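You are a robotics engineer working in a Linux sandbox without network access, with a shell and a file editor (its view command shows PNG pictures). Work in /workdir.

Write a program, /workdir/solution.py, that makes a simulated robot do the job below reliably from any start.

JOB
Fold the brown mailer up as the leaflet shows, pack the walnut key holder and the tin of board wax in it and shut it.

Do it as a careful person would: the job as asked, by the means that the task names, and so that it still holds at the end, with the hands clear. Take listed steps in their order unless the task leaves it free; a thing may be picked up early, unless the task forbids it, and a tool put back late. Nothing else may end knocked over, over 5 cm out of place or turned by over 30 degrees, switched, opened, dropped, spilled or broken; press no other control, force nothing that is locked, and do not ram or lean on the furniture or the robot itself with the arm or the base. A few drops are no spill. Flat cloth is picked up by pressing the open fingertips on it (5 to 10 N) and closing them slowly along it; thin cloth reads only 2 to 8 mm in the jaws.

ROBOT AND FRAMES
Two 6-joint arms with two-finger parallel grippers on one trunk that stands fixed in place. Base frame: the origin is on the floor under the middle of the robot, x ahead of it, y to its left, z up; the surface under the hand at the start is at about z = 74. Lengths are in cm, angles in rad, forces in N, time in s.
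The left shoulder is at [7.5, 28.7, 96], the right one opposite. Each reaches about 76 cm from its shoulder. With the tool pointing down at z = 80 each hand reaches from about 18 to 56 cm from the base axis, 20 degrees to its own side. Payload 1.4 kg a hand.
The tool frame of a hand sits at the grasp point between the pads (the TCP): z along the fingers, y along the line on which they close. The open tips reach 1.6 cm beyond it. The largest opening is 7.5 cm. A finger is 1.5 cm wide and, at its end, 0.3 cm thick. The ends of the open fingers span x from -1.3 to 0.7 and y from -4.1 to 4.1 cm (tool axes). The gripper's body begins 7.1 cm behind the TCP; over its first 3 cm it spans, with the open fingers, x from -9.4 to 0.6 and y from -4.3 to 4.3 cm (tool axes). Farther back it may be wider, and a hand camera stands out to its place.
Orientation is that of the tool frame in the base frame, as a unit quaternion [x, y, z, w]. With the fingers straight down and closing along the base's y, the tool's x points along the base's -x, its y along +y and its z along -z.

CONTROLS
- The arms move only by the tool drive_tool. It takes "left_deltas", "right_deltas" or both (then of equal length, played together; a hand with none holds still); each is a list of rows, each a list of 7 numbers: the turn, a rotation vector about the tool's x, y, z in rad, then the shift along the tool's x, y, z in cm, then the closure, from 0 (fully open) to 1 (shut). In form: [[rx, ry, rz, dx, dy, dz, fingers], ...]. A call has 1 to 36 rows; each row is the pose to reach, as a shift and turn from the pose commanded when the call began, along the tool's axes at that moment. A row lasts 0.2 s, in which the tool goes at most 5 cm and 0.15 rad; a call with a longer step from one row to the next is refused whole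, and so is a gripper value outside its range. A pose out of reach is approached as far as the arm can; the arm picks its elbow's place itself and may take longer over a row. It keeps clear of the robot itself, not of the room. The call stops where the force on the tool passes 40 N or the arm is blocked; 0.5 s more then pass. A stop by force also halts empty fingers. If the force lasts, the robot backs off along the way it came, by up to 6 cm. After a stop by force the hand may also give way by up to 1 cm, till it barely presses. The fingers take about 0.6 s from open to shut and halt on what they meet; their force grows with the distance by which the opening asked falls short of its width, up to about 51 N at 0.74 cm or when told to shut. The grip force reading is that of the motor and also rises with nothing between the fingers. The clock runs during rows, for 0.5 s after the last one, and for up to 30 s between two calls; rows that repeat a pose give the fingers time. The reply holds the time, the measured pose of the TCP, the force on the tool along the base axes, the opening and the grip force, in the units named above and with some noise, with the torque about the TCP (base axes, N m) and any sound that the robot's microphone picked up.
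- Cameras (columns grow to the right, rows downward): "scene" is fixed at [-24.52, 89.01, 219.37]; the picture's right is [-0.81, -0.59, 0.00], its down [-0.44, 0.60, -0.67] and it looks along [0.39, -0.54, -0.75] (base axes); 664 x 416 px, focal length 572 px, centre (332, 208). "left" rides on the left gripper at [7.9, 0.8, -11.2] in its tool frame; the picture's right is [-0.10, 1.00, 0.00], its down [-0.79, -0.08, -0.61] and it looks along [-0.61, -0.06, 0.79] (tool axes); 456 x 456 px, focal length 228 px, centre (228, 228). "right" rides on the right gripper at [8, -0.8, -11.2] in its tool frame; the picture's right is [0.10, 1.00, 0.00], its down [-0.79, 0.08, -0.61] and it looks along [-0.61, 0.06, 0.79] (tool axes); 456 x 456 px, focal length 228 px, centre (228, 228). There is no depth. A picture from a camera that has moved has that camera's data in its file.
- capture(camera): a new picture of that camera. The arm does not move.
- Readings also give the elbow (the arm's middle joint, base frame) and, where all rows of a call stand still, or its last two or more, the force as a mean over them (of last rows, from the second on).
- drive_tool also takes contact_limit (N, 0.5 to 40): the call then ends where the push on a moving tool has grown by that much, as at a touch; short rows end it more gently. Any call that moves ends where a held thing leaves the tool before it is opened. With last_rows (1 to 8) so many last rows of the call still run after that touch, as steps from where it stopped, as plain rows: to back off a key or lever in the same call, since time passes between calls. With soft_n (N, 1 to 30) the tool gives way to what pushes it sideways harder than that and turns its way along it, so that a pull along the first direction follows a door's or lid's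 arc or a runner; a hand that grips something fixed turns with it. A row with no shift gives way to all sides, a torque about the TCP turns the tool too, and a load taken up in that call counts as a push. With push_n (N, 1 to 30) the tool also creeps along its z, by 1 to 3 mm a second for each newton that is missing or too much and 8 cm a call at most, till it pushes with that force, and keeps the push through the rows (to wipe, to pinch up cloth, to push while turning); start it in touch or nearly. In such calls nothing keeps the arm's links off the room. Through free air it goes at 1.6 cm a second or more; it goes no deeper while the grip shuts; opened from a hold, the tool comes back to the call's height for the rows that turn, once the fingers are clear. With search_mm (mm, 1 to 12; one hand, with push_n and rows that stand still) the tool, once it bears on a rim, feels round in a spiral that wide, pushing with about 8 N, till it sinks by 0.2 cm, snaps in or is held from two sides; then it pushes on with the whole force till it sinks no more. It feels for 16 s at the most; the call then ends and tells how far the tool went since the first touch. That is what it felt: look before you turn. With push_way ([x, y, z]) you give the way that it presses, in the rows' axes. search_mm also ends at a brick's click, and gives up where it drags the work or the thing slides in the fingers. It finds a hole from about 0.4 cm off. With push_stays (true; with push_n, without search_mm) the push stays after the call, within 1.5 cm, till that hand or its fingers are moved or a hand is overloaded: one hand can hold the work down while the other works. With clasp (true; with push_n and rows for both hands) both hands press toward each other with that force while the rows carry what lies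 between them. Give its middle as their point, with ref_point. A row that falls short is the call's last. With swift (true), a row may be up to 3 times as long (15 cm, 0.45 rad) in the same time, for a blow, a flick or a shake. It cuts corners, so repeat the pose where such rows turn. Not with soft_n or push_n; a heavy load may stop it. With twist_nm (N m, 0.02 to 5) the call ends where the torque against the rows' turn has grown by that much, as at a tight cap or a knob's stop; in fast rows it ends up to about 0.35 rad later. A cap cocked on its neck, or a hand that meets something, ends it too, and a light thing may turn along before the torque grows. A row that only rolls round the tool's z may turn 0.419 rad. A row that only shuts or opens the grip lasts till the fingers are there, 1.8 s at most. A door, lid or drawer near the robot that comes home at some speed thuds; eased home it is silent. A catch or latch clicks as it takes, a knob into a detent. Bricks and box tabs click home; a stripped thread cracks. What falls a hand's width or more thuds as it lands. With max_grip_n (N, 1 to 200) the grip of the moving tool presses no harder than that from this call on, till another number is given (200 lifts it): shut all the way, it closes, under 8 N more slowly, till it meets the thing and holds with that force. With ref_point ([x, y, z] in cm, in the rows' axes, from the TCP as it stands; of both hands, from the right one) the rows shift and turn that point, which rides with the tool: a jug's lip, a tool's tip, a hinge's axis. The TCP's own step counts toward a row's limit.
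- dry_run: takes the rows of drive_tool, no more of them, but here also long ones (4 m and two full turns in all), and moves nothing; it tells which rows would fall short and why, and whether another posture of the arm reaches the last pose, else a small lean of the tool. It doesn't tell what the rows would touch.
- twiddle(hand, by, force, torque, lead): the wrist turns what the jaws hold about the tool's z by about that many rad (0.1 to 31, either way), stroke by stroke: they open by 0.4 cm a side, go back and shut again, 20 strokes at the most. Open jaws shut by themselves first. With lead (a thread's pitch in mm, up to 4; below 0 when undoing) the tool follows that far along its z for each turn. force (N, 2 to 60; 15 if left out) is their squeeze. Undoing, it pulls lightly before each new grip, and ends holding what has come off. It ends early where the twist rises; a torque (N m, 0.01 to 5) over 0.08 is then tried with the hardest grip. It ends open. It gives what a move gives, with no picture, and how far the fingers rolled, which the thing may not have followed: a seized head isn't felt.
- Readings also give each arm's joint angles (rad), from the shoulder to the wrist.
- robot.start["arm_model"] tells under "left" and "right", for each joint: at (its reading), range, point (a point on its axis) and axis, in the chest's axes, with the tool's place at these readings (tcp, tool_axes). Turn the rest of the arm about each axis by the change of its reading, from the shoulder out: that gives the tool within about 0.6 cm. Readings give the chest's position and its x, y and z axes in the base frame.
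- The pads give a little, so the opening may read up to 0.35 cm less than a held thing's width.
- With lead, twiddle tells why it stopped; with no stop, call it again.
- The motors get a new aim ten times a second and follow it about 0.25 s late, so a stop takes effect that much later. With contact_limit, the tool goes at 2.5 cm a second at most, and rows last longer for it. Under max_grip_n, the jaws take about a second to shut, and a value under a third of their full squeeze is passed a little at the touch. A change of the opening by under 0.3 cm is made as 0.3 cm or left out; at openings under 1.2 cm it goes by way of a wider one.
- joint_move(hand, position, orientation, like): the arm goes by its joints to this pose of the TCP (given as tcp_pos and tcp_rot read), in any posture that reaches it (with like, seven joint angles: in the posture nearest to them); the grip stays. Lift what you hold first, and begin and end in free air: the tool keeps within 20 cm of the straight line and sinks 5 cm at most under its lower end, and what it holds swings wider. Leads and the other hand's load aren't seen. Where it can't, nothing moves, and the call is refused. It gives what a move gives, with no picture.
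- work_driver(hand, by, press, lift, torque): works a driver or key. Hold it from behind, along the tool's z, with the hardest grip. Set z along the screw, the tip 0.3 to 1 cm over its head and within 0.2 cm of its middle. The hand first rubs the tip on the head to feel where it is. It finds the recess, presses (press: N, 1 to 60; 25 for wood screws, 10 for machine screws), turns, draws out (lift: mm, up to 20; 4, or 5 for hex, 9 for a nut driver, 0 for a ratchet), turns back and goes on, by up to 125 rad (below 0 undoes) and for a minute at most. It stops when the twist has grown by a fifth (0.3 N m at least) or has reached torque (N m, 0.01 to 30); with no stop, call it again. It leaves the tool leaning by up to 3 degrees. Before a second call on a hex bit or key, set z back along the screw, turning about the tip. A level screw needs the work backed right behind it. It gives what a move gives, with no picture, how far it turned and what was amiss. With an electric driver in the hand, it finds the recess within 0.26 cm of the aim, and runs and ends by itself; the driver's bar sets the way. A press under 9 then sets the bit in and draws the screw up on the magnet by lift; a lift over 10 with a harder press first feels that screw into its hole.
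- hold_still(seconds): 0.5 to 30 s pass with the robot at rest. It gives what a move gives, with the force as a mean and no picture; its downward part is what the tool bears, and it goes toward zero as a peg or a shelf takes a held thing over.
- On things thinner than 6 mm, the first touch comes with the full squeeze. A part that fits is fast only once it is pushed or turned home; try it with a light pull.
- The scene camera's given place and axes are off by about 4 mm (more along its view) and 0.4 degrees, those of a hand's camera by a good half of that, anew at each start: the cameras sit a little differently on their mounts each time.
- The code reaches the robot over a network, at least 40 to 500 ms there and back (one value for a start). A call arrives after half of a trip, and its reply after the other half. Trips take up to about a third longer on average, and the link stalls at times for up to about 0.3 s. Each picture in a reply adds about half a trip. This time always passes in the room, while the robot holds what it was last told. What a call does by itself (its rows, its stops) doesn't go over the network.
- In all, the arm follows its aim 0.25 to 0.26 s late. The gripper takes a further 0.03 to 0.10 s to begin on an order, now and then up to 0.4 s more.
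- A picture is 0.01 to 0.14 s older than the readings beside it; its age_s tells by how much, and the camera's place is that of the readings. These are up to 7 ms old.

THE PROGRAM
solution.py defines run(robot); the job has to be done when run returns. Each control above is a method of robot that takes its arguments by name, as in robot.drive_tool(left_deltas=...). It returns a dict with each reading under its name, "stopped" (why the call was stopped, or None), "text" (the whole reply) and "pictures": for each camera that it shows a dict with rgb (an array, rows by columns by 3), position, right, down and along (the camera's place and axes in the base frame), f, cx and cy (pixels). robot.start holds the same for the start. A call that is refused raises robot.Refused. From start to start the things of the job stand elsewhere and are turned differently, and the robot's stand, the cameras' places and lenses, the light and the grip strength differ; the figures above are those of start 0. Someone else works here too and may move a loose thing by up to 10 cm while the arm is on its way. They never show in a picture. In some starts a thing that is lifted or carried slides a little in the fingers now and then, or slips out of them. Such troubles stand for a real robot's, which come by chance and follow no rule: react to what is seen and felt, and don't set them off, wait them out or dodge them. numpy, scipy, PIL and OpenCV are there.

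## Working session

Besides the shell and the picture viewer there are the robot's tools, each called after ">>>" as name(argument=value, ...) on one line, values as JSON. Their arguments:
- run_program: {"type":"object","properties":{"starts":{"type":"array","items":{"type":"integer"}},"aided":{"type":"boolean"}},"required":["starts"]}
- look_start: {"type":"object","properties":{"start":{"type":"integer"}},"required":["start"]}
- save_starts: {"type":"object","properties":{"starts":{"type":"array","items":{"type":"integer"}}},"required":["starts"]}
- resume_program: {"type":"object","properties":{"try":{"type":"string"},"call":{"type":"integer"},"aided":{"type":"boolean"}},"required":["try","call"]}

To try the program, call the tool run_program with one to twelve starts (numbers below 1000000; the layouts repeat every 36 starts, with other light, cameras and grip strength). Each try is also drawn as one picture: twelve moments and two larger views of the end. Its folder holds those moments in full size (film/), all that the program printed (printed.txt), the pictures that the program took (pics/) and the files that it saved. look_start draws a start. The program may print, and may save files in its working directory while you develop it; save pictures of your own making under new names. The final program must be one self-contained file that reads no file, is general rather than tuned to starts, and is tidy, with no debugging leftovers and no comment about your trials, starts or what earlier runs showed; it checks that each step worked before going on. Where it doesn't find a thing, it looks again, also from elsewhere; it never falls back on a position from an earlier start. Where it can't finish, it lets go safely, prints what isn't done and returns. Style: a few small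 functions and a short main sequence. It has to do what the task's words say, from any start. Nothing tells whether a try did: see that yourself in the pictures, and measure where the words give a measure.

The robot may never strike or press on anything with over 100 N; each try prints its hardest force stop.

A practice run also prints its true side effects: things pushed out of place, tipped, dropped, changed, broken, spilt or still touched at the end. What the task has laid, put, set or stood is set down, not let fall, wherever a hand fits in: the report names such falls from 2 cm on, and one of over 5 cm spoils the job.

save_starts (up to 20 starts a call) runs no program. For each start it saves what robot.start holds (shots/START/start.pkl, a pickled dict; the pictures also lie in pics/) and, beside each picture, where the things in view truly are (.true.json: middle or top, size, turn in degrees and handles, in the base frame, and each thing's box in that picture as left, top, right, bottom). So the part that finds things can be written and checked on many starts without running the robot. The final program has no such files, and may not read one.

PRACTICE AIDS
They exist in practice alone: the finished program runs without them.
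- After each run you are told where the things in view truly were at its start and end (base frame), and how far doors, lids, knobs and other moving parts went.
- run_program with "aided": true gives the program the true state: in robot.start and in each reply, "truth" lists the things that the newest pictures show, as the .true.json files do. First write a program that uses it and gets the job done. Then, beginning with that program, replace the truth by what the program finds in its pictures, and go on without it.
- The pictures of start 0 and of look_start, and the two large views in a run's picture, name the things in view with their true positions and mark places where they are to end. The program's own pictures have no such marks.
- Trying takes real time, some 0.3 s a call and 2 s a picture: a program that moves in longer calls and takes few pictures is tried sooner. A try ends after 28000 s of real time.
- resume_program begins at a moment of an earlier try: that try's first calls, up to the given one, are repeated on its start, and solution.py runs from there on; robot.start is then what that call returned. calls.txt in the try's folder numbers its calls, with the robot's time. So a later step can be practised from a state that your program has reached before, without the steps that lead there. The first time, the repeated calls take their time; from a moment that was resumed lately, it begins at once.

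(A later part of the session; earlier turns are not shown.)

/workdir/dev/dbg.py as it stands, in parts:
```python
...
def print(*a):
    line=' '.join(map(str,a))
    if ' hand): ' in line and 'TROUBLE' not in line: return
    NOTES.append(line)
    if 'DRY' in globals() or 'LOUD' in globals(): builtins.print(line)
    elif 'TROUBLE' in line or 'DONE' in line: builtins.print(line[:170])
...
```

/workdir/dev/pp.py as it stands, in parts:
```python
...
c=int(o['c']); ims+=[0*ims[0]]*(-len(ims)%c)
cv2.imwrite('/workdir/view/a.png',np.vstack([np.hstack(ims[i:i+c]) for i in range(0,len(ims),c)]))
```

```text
truly, at the start (base frame, cm): brown mailer middle [36.1, 10.6, 74.1], turned -107.0 degrees; walnut key holder middle [45.8, 49.0, 74.9], turned 167.0 degrees; brown mailer inside top [36.5, 10.5, 74.3], turned -107.0 degrees; tin of board wax middle [23.8, -29.0, 74.9], turned 170.0 degrees; brown mailer right wall top middle [31.2, -5.2, 74.1], turned to 0.0 degrees (shut 90.0, open 0.0); brown mailer right front ear middle [24.0, 1.6, 74.1], turned to -0.0 degrees (shut 90.0, open 0.0); brown mailer right outer wall middle [32.3, -1.8, 74.1], turned to -0.0 degrees (shut 90.0, open 0.0); brown mailer right inner wall middle [30.2, -8.4, 74.1], turned to 0.0 degrees (shut 90.0, open 0.0); brown mailer right back ear middle [41.1, -3.6, 74.1], turned to 0.0 degrees (shut 90.0, open 0.0); brown mailer front wall middle [27.4, 13.2, 74.1], turned to 0.0 degrees (shut 90.0, open 0.0); brown mailer back wall middle [44.7, 7.9, 74.1], turned to -0.0 degrees (shut 90.0, open 0.0); brown mailer right lid wing middle [50.1, -5.2, 74.1], turned to 0.0 degrees (shut 90.0, open 0.0); brown mailer lid middle [53.2, 5.3, 74.1], turned to -0.0 degrees (shut 90.0, open 0.0);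 brown mailer left front ear middle [31.1, 24.8, 74.1], turned to -0.0 degrees (shut 90.0, open 0.0); brown mailer left outer wall middle [39.9, 23.0, 74.1], turned to -0.0 degrees (shut 90.0, open 0.0); brown mailer left back ear middle [48.1, 19.6, 74.1], turned to 0.0 degrees (shut 90.0, open 0.0)
truly, at the end (base frame, cm): brown mailer right wall top middle [37.3, -1.4, 80.4], turned to 93.3 degrees (shut 90.0, open 0.0); brown mailer left wall top middle [41.6, 17.2, 80.4], turned to 92.0 degrees (shut 90.0, open 0.0); brown mailer right outer wall middle [37.2, -1.7, 77.3], turned to 89.6 degrees (shut 90.0, open 0.0); brown mailer right lid wing middle [37.6, -0.1, 77.9], turned to 101.5 degrees (shut 90.0, open 0.0); brown mailer right inner wall middle [37.4, -1.0, 77.3], turned to 86.0 degrees (shut 90.0, open 0.0); brown mailer left outer wall middle [41.7, 17.5, 77.3], turned to 89.6 degrees (shut 90.0, open 0.0); brown mailer left lid wing middle [41.4, 15.9, 77.9], turned to 101.6 degrees (shut 90.0, open 0.0); brown mailer left inner wall middle [41.5, 16.8, 77.3], turned to 87.3 degrees (shut 90.0, open 0.0); brown mailer lid middle [39.5, 7.9, 80.2], turned to 91.2 degrees (shut 90.0, open 0.0); brown mailer front wall middle [33.7, 9.3, 77.3], turned to 89.3 degrees (shut 90.0, open 0.0); brown mailer back wall middle [45.1, 6.6, 77.3], turned to 91.1 degrees (shut 90.0, open 0.0); mailer leaflet middle [66.1, -31.5, 87.3], turned -103.0 degrees
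truly, parts that move: brown mailer right wall top turns from 90 (shut) to 0 (open) degrees: 0 at the start, 0 to 98.3 on the way, 93.3 at the end; brown mailer right front ear turns from 90 (shut) to 0 (open) degrees: -0 at the start, -69.9 to 163.8 on the way, 89.5 at the end; brown mailer right outer wall turns from 90 (shut) to 0 (open) degrees: -0 at the start, -0 to 90 on the way, 89.6 at the end; brown mailer right inner wall turns from 90 (shut) to 0 (open) degrees: 0 at the start, 0 to 109.7 on the way, 86 at the end; brown mailer right back ear turns from 90 (shut) to 0 (open) degrees: 0 at the start, -24.5 to 164.1 on the way, 89.5 at the end; brown mailer front wall turns from 90 (shut) to 0 (open) degrees: 0 at the start, 0 to 158.8 on the way, 89.3 at the end; brown mailer back wall turns from 90 (shut) to 0 (open) degrees: -0 at the start, -0.3 to 147.3 on the way, 91.1 at the end; brown mailer right lid wing turns from 90 (shut) to 0 (open) degrees: 0 at the start, 0 to 172 on the way, 101.5 at the end
The mailer is folded, packed and shut.

start 98: the program ran to its end; ended at 902 s after 506 calls; force stops 1, the hardest at 40 N; side effects: none; picture: runs/117_start98/film.png
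truly, at the start (base frame, cm): brown mailer middle [46.7, 15.5, 74.1], turned -121.0 degrees; walnut key holder middle [58.9, 50.6, 74.9], turned -27.0 degrees; brown mailer inside top [47.1, 15.3, 74.3], turned -121.0 degrees; tin of board wax middle [54.7, -20.1, 74.9], turned 97.0 degrees; brown mailer left front ear middle [45.3, 30.5, 74.1], turned to -0.0 degrees (shut 90.0, open 0.0); brown mailer right inner wall middle [36.5, -1.6, 74.1], turned to 0.0 degrees (shut 90.0, open 0.0); brown mailer front wall middle [39.0, 20.1, 74.1], turned to 0.0 degrees (shut 90.0, open 0.0)
truly, at the end (base frame, cm): brown mailer right wall top middle [37.0, -0.5, 80.4], turned to 93.1 degrees (shut 90.0, open 0.0); brown mailer left wall top middle [41.7, 17.9, 80.4], turned to 92.0 degrees (shut 90.0, open 0.0); brown mailer right outer wall middle [36.9, -0.9, 77.3], turned to 89.6 degrees (shut 90.0, open 0.0); brown mailer right lid wing middle [37.4, 0.7, 77.9], turned to 101.3 degrees (shut 90.0, open 0.0); brown mailer right inner wall middle [37.1, -0.2, 77.3], turned to 86.2 degrees (shut 90.0, open 0.0); brown mailer left lid wing middle [41.5, 16.9, 77.9], turned to 94.3 degrees (shut 90.0, open 0.0); brown mailer left outer wall middle [41.8, 18.2, 77.3], turned to 89.6 degrees (shut 90.0, open 0.0); brown mailer left inner wall middle [41.6, 17.5, 77.3], turned to 87.3 degrees (shut 90.0, open 0.0); brown mailer lid middle [39.4, 8.7, 80.2], turned to 91.2 degrees (shut 90.0, open 0.0); brown mailer front wall middle [33.6, 10.2, 77.3], turned to 89.2 degrees (shut 90.0, open 0.0); brown mailer back wall middle [45.0, 7.2, 77.3], turned to 91.1 degrees (shut 90.0, open 0.0)
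truly, parts that move: brown mailer left front ear turns from 90 (shut) to 0 (open) degrees: -0 at the start, -74.7 to 166.5 on the way, 89.5 at the end; brown mailer right inner wall turns from 90 (shut) to 0 (open) degrees: 0 at the start, 0 to 105.8 on the way, 86.2 at the end; brown mailer front wall turns from 90 (shut) to 0 (open) degrees: 0 at the start, 0 to 160.2 on the way, 89.2 at the end; brown mailer right front ear turns from 90 (shut) to 0 (open) degrees: -0 at the start, -74.7 to 155.5 on the way, 89.5 at the end; brown mailer left outer wall turns from 90 (shut) to 0 (open) degrees: -0 at the start, -0 to 90.3 on the way, 89.6 at the end; brown mailer right outer wall turns from 90 (shut) to 0 (open) degrees: -0 at the start, -0 to 90.1 on the way, 89.6 at the end; brown mailer left wall top turns from 90 (shut) to 0 (open) degrees: 0 at the start, 0 to 97.9 on the way, 92 at the end; brown mailer right wall top turns from 90 (shut) to 0 (open) degrees: 0 at the start, 0 to 98.2 on the way, 93.1 at the end
stand front (right hand): stopped in row 2 (left hand): the force on the tool passed its limit at 40 N (the readings are from after the stop); the commanded pose is now the measured one
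The mailer is folded, packed and shut.

start 99: the program ran to its end; ended at 984 s after 494 calls; force stops 0; side effects: none; picture: runs/117_start99/film.png
truly, at the start (base frame, cm): brown mailer middle [36.9, 6.8, 74.1], turned 0.0 degrees; walnut key holder middle [39.9, 43.6, 74.9], turned 96.0 degrees; brown mailer inside top [36.9, 7.2, 74.3], turned 0.0 degrees; tin of board wax middle [39.4, -25.7, 74.9], turned 128.0 degrees; brown mailer front wall middle [36.9, -2.3, 74.1], turned to 0.0 degrees (shut 90.0, open 0.0); brown mailer left front ear middle [24.8, -2.2, 74.1], turned to -0.0 degrees (shut 90.0, open 0.0); brown mailer left lid wing middle [25.9, 24.8, 74.1], turned to 0.0 degrees (shut 90.0, open 0.0); brown mailer lid middle [36.9, 24.7, 74.1], turned to -0.0 degrees (shut 90.0, open 0.0); brown mailer tuck flap middle [36.9, 33.2, 74.1], turned to -0.0 degrees (shut 90.0, open 0.0); brown mailer left outer wall middle [23.9, 6.8, 74.1], turned to -0.0 degrees (shut 90.0, open 0.0); brown mailer right front ear middle [49.0, -2.2, 74.1], turned to -0.0 degrees (shut 90.0, open 0.0); brown mailer back wall middle [36.9, 15.8, 74.1], turned to -0.0 degrees (shut 90.0, open 0.0); brown mailer left back ear middle [24.8, 15.7, 74.1], turned to 0.0 degrees (shut 90.0, open 0.0); brown mailer left wall top middle [20.4, 6.8, 74.1], turned to -0.0 degrees (shut 90.0, open 0.0); brown mailer left inner wall middle [17.0, 6.8, 74.1], turned to -0.0 degrees (shut 90.0, open 0.0); brown mailer right lid wing middle [48.0, 24.8, 74.1], turned to 0.0 degrees (shut 90.0, open 0.0)
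truly, at the end (base frame, cm): brown mailer right wall top middle [37.5, -0.8, 80.4], turned to 92.7 degrees (shut 90.0, open 0.0); brown mailer left wall top middle [41.5, 17.8, 80.4], turned to 91.7 degrees (shut 90.0, open 0.0); brown mailer right outer wall middle [37.4, -1.1, 77.3], turned to 89.6 degrees (shut 90.0, open 0.0); brown mailer right lid wing middle [37.7, 0.2, 77.9], turned to 95.5 degrees (shut 90.0, open 0.0); brown mailer right inner wall middle [37.5, -0.4, 77.3], turned to 86.7 degrees (shut 90.0, open 0.0); brown mailer left lid wing middle [41.3, 16.8, 77.9], turned to 95.0 degrees (shut 90.0, open 0.0); brown mailer left outer wall middle [41.6, 18.1, 77.3], turned to 89.6 degrees (shut 90.0, open 0.0); brown mailer left inner wall middle [41.4, 17.5, 77.3], turned to 87.7 degrees (shut 90.0, open 0.0); brown mailer lid middle [39.5, 8.5, 80.2], turned to 91.1 degrees (shut 90.0, open 0.0); brown mailer front wall middle [33.7, 9.8, 77.3], turned to 89.2 degrees (shut 90.0, open 0.0); brown mailer back wall middle [45.2, 7.3, 77.3], turned to 91.2 degrees (shut 90.0, open 0.0); mailer leaflet middle [68.9, -31.2, 87.3], turned -104.0 degrees
truly, parts that move: brown mailer front wall turns from 90 (shut) to 0 (open) degrees: 0 at the start, 0 to 159 on the way, 89.2 at the end; brown mailer left front ear turns from 90 (shut) to 0 (open) degrees: -0 at the start, -70.6 to 163.7 on the way, 89.5 at the end; brown mailer left lid wing turns from 90 (shut) to 0 (open) degrees: 0 at the start, -9.3 to 172 on the way, 95 at the end; brown mailer lid turns from 90 (shut) to 0 (open) degrees: -0 at the start, -5.4 to 91.2 on the way, 91.1 at the end; brown mailer tuck flap turns from 90 (shut) to 0 (open) degrees: -0 at the start, -0.7 to 128.8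 on the way, 88.5 at the end; brown mailer left outer wall turns from 90 (shut) to 0 (open) degrees: -0 at the start, -0 to 90.3 on the way, 89.6 at the end; brown mailer right front ear turns from 90 (shut) to 0 (open) degrees: -0 at the start, -70.6 to 157.6 on the way, 89.5 at the end; brown mailer back wall turns from 90 (shut) to 0 (open) degrees: -0 at the start, -0.3 to 148.1 on the way, 91.2 at the end
The mailer is folded, packed and shut.
```

```bash
cd /workdir && cmp solution.py sol_117.py && cmp solution.py runs/117_start99/solution.py && python3 - <<'E'
import glob,cv2,numpy as np
S=[72,74,75,76,78,79,80,82,85,105,98,99]
def im(f,label,box=(100,0,356,230),w=250):
    a=(255*(cv2.imread(f)/255.)**.8).astype(np.uint8)[box[1]:box[3],box[0]:box[2]]
    a=cv2.resize(a,(w,int(w*a.shape[0]/a.shape[1])),interpolation=cv2.INTER_AREA); cv2.putText(a,label,(3,14),0,.5,(0,255,255),1); return a
ims=[]
for s in S:
    for cam in('left','right'):
        f=sorted(glob.glob(f'runs/117_start{s}/pics/*_{cam}.png'))[-1]; ims.append(im(f,f'{s} {cam} end',(118,0,338,200)))
cv2.imwrite('view/a.png',np.vstack([np.hstack(ims[i:i+6]) for i in range(0,24,6)]))
for s in S[:3]: print(s,' '.join(f.split('/')[-1][:-4] for f in sorted(glob.glob(f'runs/117_start{s}/pics/*.png')) if 330<int(f.split('/')[-1][:3])<430))
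E
```

```text
72 340_left 341_right 350_left 351_right 354_left 360_left 361_right 363_left 364_right 372_left 373_right 375_right 381_left 382_right 384_left 386_right 393_left 394_right 396_left 397_right 401_left 402_right 405_left 406_right 411_left 412_right 416_left 417_right 419_left 420_right
74 331_left 332_right 335_left 345_left 353_left 354_right 356_left 357_right 364_left 365_right 367_right 374_left 375_right 377_left 378_right 385_left 387_right 389_left 390_right 394_left 395_right 398_left 399_right 403_left 404_right 408_left 409_right 411_left 413_right 422_left 423_right 426_left 427_right
75 331_left 332_right 342_left 343_right 352_left 353_right 355_left 361_left 362_right 364_left 365_right 373_left 374_right 377_right 383_left 384_right 387_left 388_right 394_left 395_right 397_left 398_right 402_left 403_right 406_left 407_right 412_left 413_right 417_left 418_right 420_left 421_right
```

View /workdir/view/a.png

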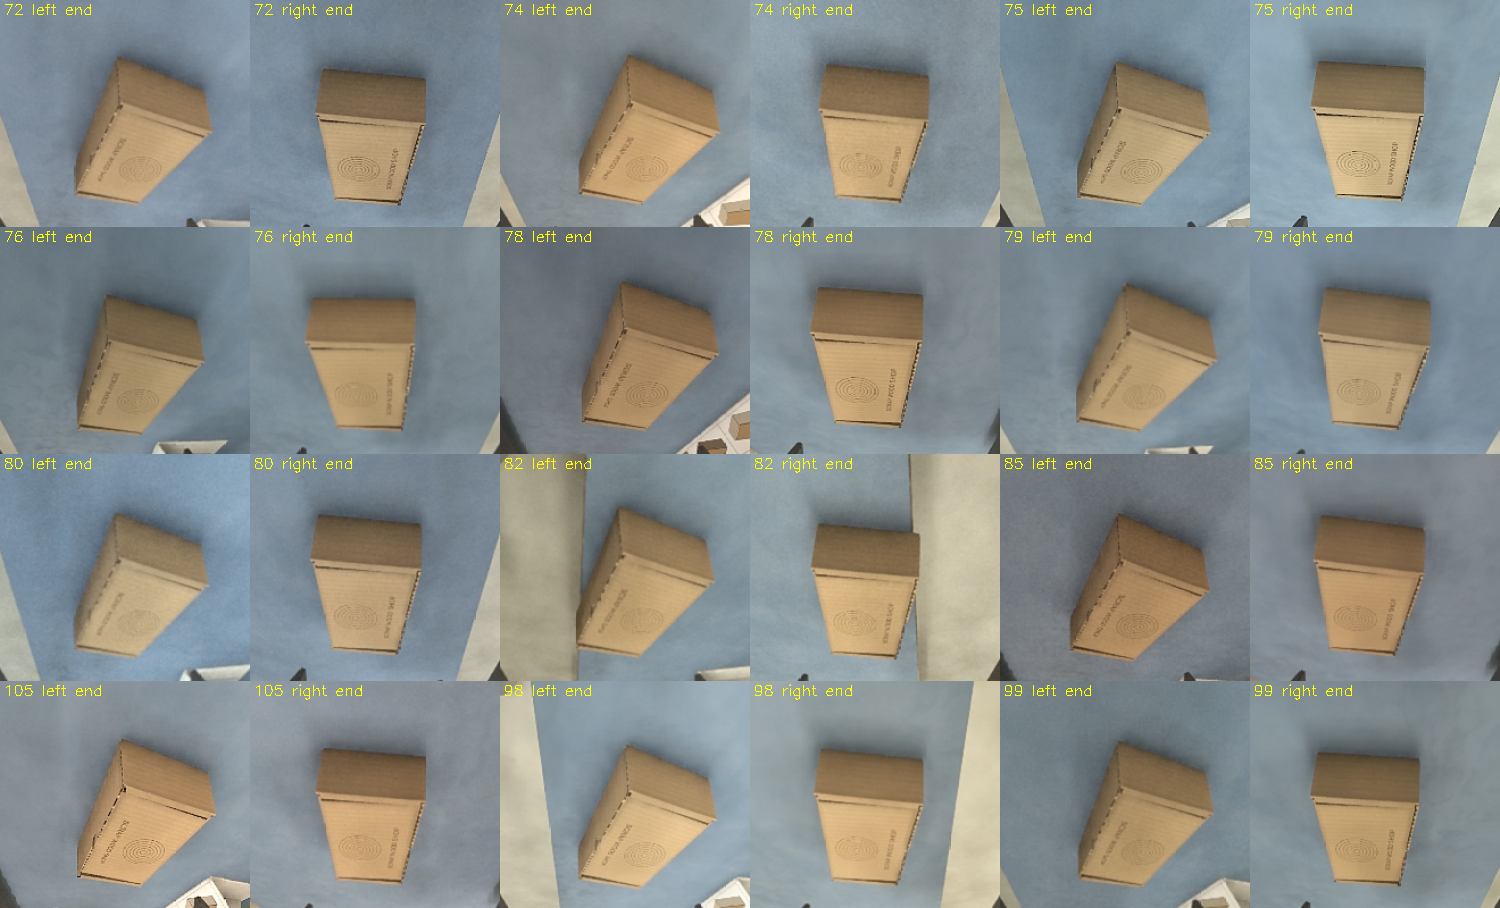

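```bash
cd /workdir && python3 - <<'E'
import glob,cv2,numpy as np
S=[72,74,75,76,78,79,80,82,85,105,98,99]
def im(f,label,box=(100,0,356,230),w=250):
    a=(255*(cv2.imread(f)/255.)**.7).astype(np.uint8)[box[1]:box[3],box[0]:box[2]]
    a=cv2.resize(a,(w,int(w*a.shape[0]/a.shape[1])),interpolation=cv2.INTER_AREA); cv2.putText(a,label,(3,14),0,.5,(0,255,255),1); return a
ims=[]
for s in S:
    for cam in('left','right'):
        F=sorted(glob.glob(f'runs/117_start{s}/pics/*_{cam}.png')); f=F[-8]; ims.append(im(f,f'{s} {f.split("/")[-1][:-4]}',(118,10,338,210)))
cv2.imwrite('view/a.png',np.vstack([np.hstack(ims[i:i+6]) for i in range(0,24,6)]))
E
grep -n "#" solution.py | grep -iv "^[0-9]*:# ----" | cut -c1-170; grep -n -i "start \|trial\|debug\|TODO\|open(\|pickle\|print(" solution.py | cut -c1-170; sed -n 1,30p solution.py
```

```text
19:WALL = 0.67  # between the two halves of a side wall
20:MIDDLE = 6.0  # the y at which both hands work well over the box
320:        more_card = (outside > 0.8) & (beside > lit - 0.8) & (np.abs(x - 58) < 24) & (np.abs(y) < 52)  # not its own shadow, nor the room
437:STIFFNESS = vec(8000, 8000, 8000, 1000, 1000, 1000)  # N cm per rad, of the motors
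438:GIVE = vec(0.1, 0.06, 0.06, 0.1, 0.1, 0.1)  # how much more each joint yields than its motor reads
439:LAG = vec(0.0045, 0.015, 0.009, 0.009, 0.01, 0.008)  # rad by which friction holds each joint back
440:MOST_BEYOND = 11  # cm that a command may lie beyond the tool, before the robot takes the arm for blocked
443:TRUNK = 16.4, 86.7  # x and z of the upper front edge of the plate that bears the arms
459:        self.errors = np.zeros(18)  # joint offsets; shift and turn of the camera on its mount; and of the arm's base
460:        self.errors[16] = -0.014  # rad, the base's pitch till pictures tell better
466:        self.adrift = False  # whether the robot may have another aim than was sent
467:        self.hold = None  # the panel in its fingers, and where and how they lie on it
468:        self.load = None  # or the item
652:        self.bench = vec(42, 8)  # where the mailer is worked on
653:        self.closing = []  # the creases that the next click of tabs will lock
654:        self.fast = []  # the creases that the locked side walls hold square
655:        self.keeps = 0.68  # the share of a hard bend that the creases keep
804:                if name[0] == 'front ear':  # it may stand outward, whatever was done to it
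807:                if name[0] == 'inner':  # the two creases along a wall's top bend alike
865:FOLD_GIVES = 17  # degrees that a crease bends without keeping any of it
866:FOLD_SPRING = 0.0175  # N cm per degree, for each cm of a crease
1059:    shift = 1.15 * (goal.at(*middle) - mailer.at(*middle))  # more than is needed, as the fingertips slip
1071:               for hand in spots})  # fingers that opened in a slit would lift the blank
1353:        if sprung and angle < 120:  # its inner half gives nothing to push against
1411:    if first:  # an upright back wall would jam the rising side wall with its ear, and then rub on its end
1636:    stiffness = 0.055  # N per degree
1126:    start = under(rest, depth)['at']
1127:    cell.move({hand: [dict(at=start + mailer.way(0, -1.5, 0.15))]}, 1)
1129:    cell.move({hand: [dict(at=start + mailer.way(0, -1, 0)), dict(at=start + mailer.way(0, 0.4, 0))]}, 0.4)
1203:    ear, start = ('back ear', -1), cell.mailer.laid()
1559:    side, wing, start = hand.side, ('wing', hand.side), cell.mailer
1605:    start = cell.mailer.bent('tuck', min(cell.mailer['tuck'], rest_angle(cell, 120)))
1716:    for start in ((28, 28), (34, 20), (28, 38), (28, 28)):
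1783:        print(f'{title(step, hand)}: {trouble}')
1806:        print('The mailer is folded, packed and shut.')
1810:        print(f'Not done, as {trouble}. Left to do:', ', '.join(title(*step[:2]) for step in steps_left(cell)))
"""Fold the brown mailer as its leaflet shows, pack the key holder and the tin in it, and shut it.

A hinged model of the card is fitted to the cameras' pictures, together with the errors of the arms.
Every move is laid out on that model, and what the model shows after each step decides the next one.
Lengths are in cm, forces in N, and angles in degrees unless rad is named.
"""
import copy
import re
from collections import Counter
from contextlib import suppress
from itertools import product

import cv2
import numpy as np
from scipy.spatial.transform import Rotation

TABLE = 74.0
CARD = 0.3
WALL = 0.67  # between the two halves of a side wall
MIDDLE = 6.0  # the y at which both hands work well over the box
UP = np.array([0.0, 0.0, 1.0])


def vec(*v):
    return np.array(v, float)


def unit(v):
    v = np.asarray(v, float)
    return v / np.linalg.norm(v)
```

View /workdir/view/a.png

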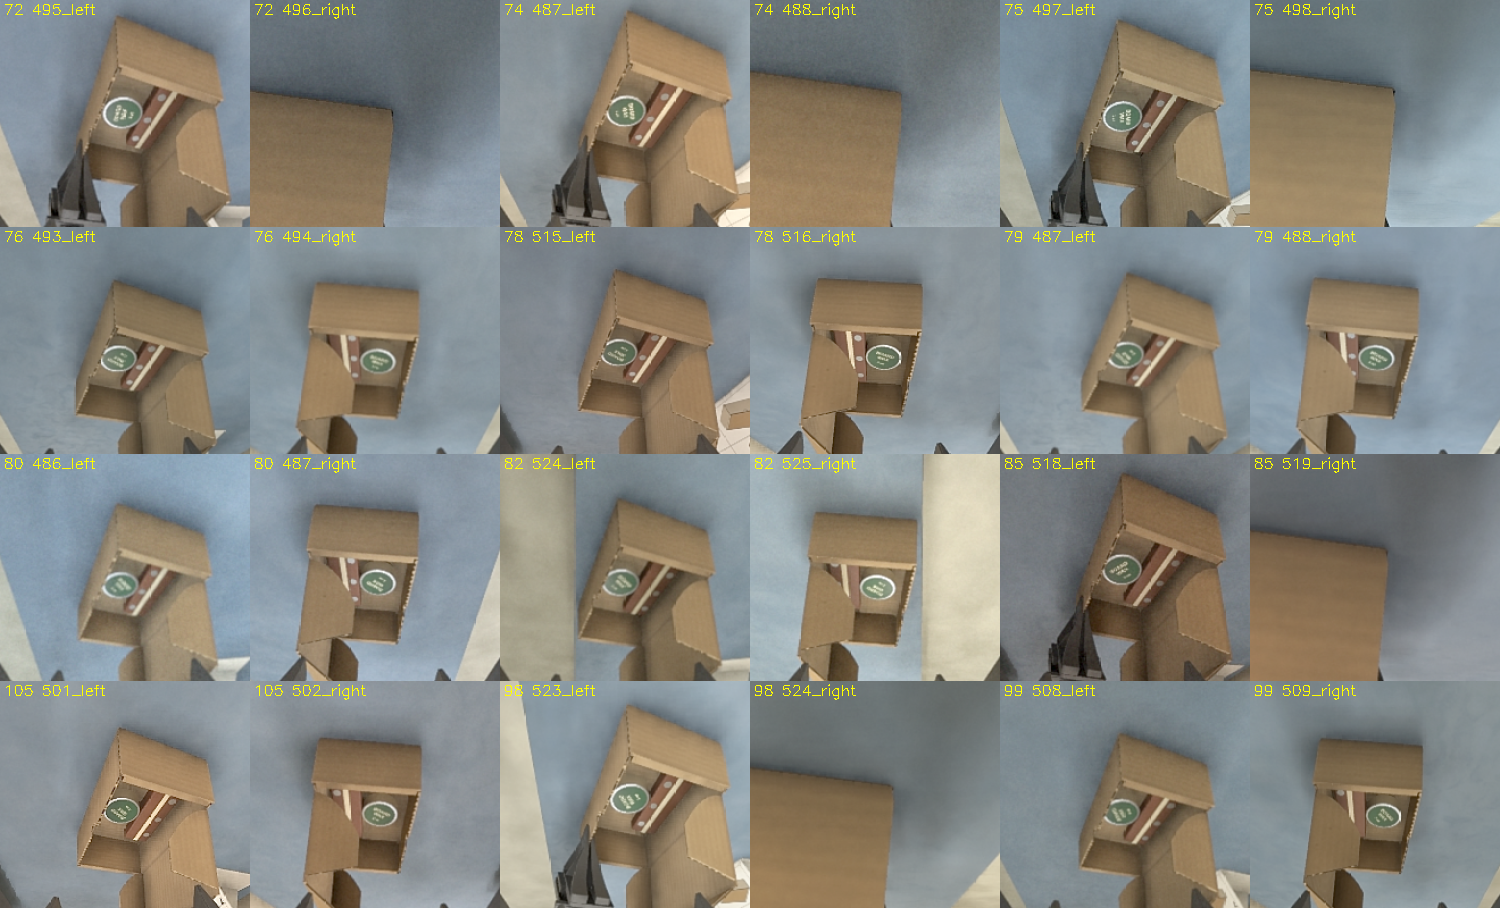

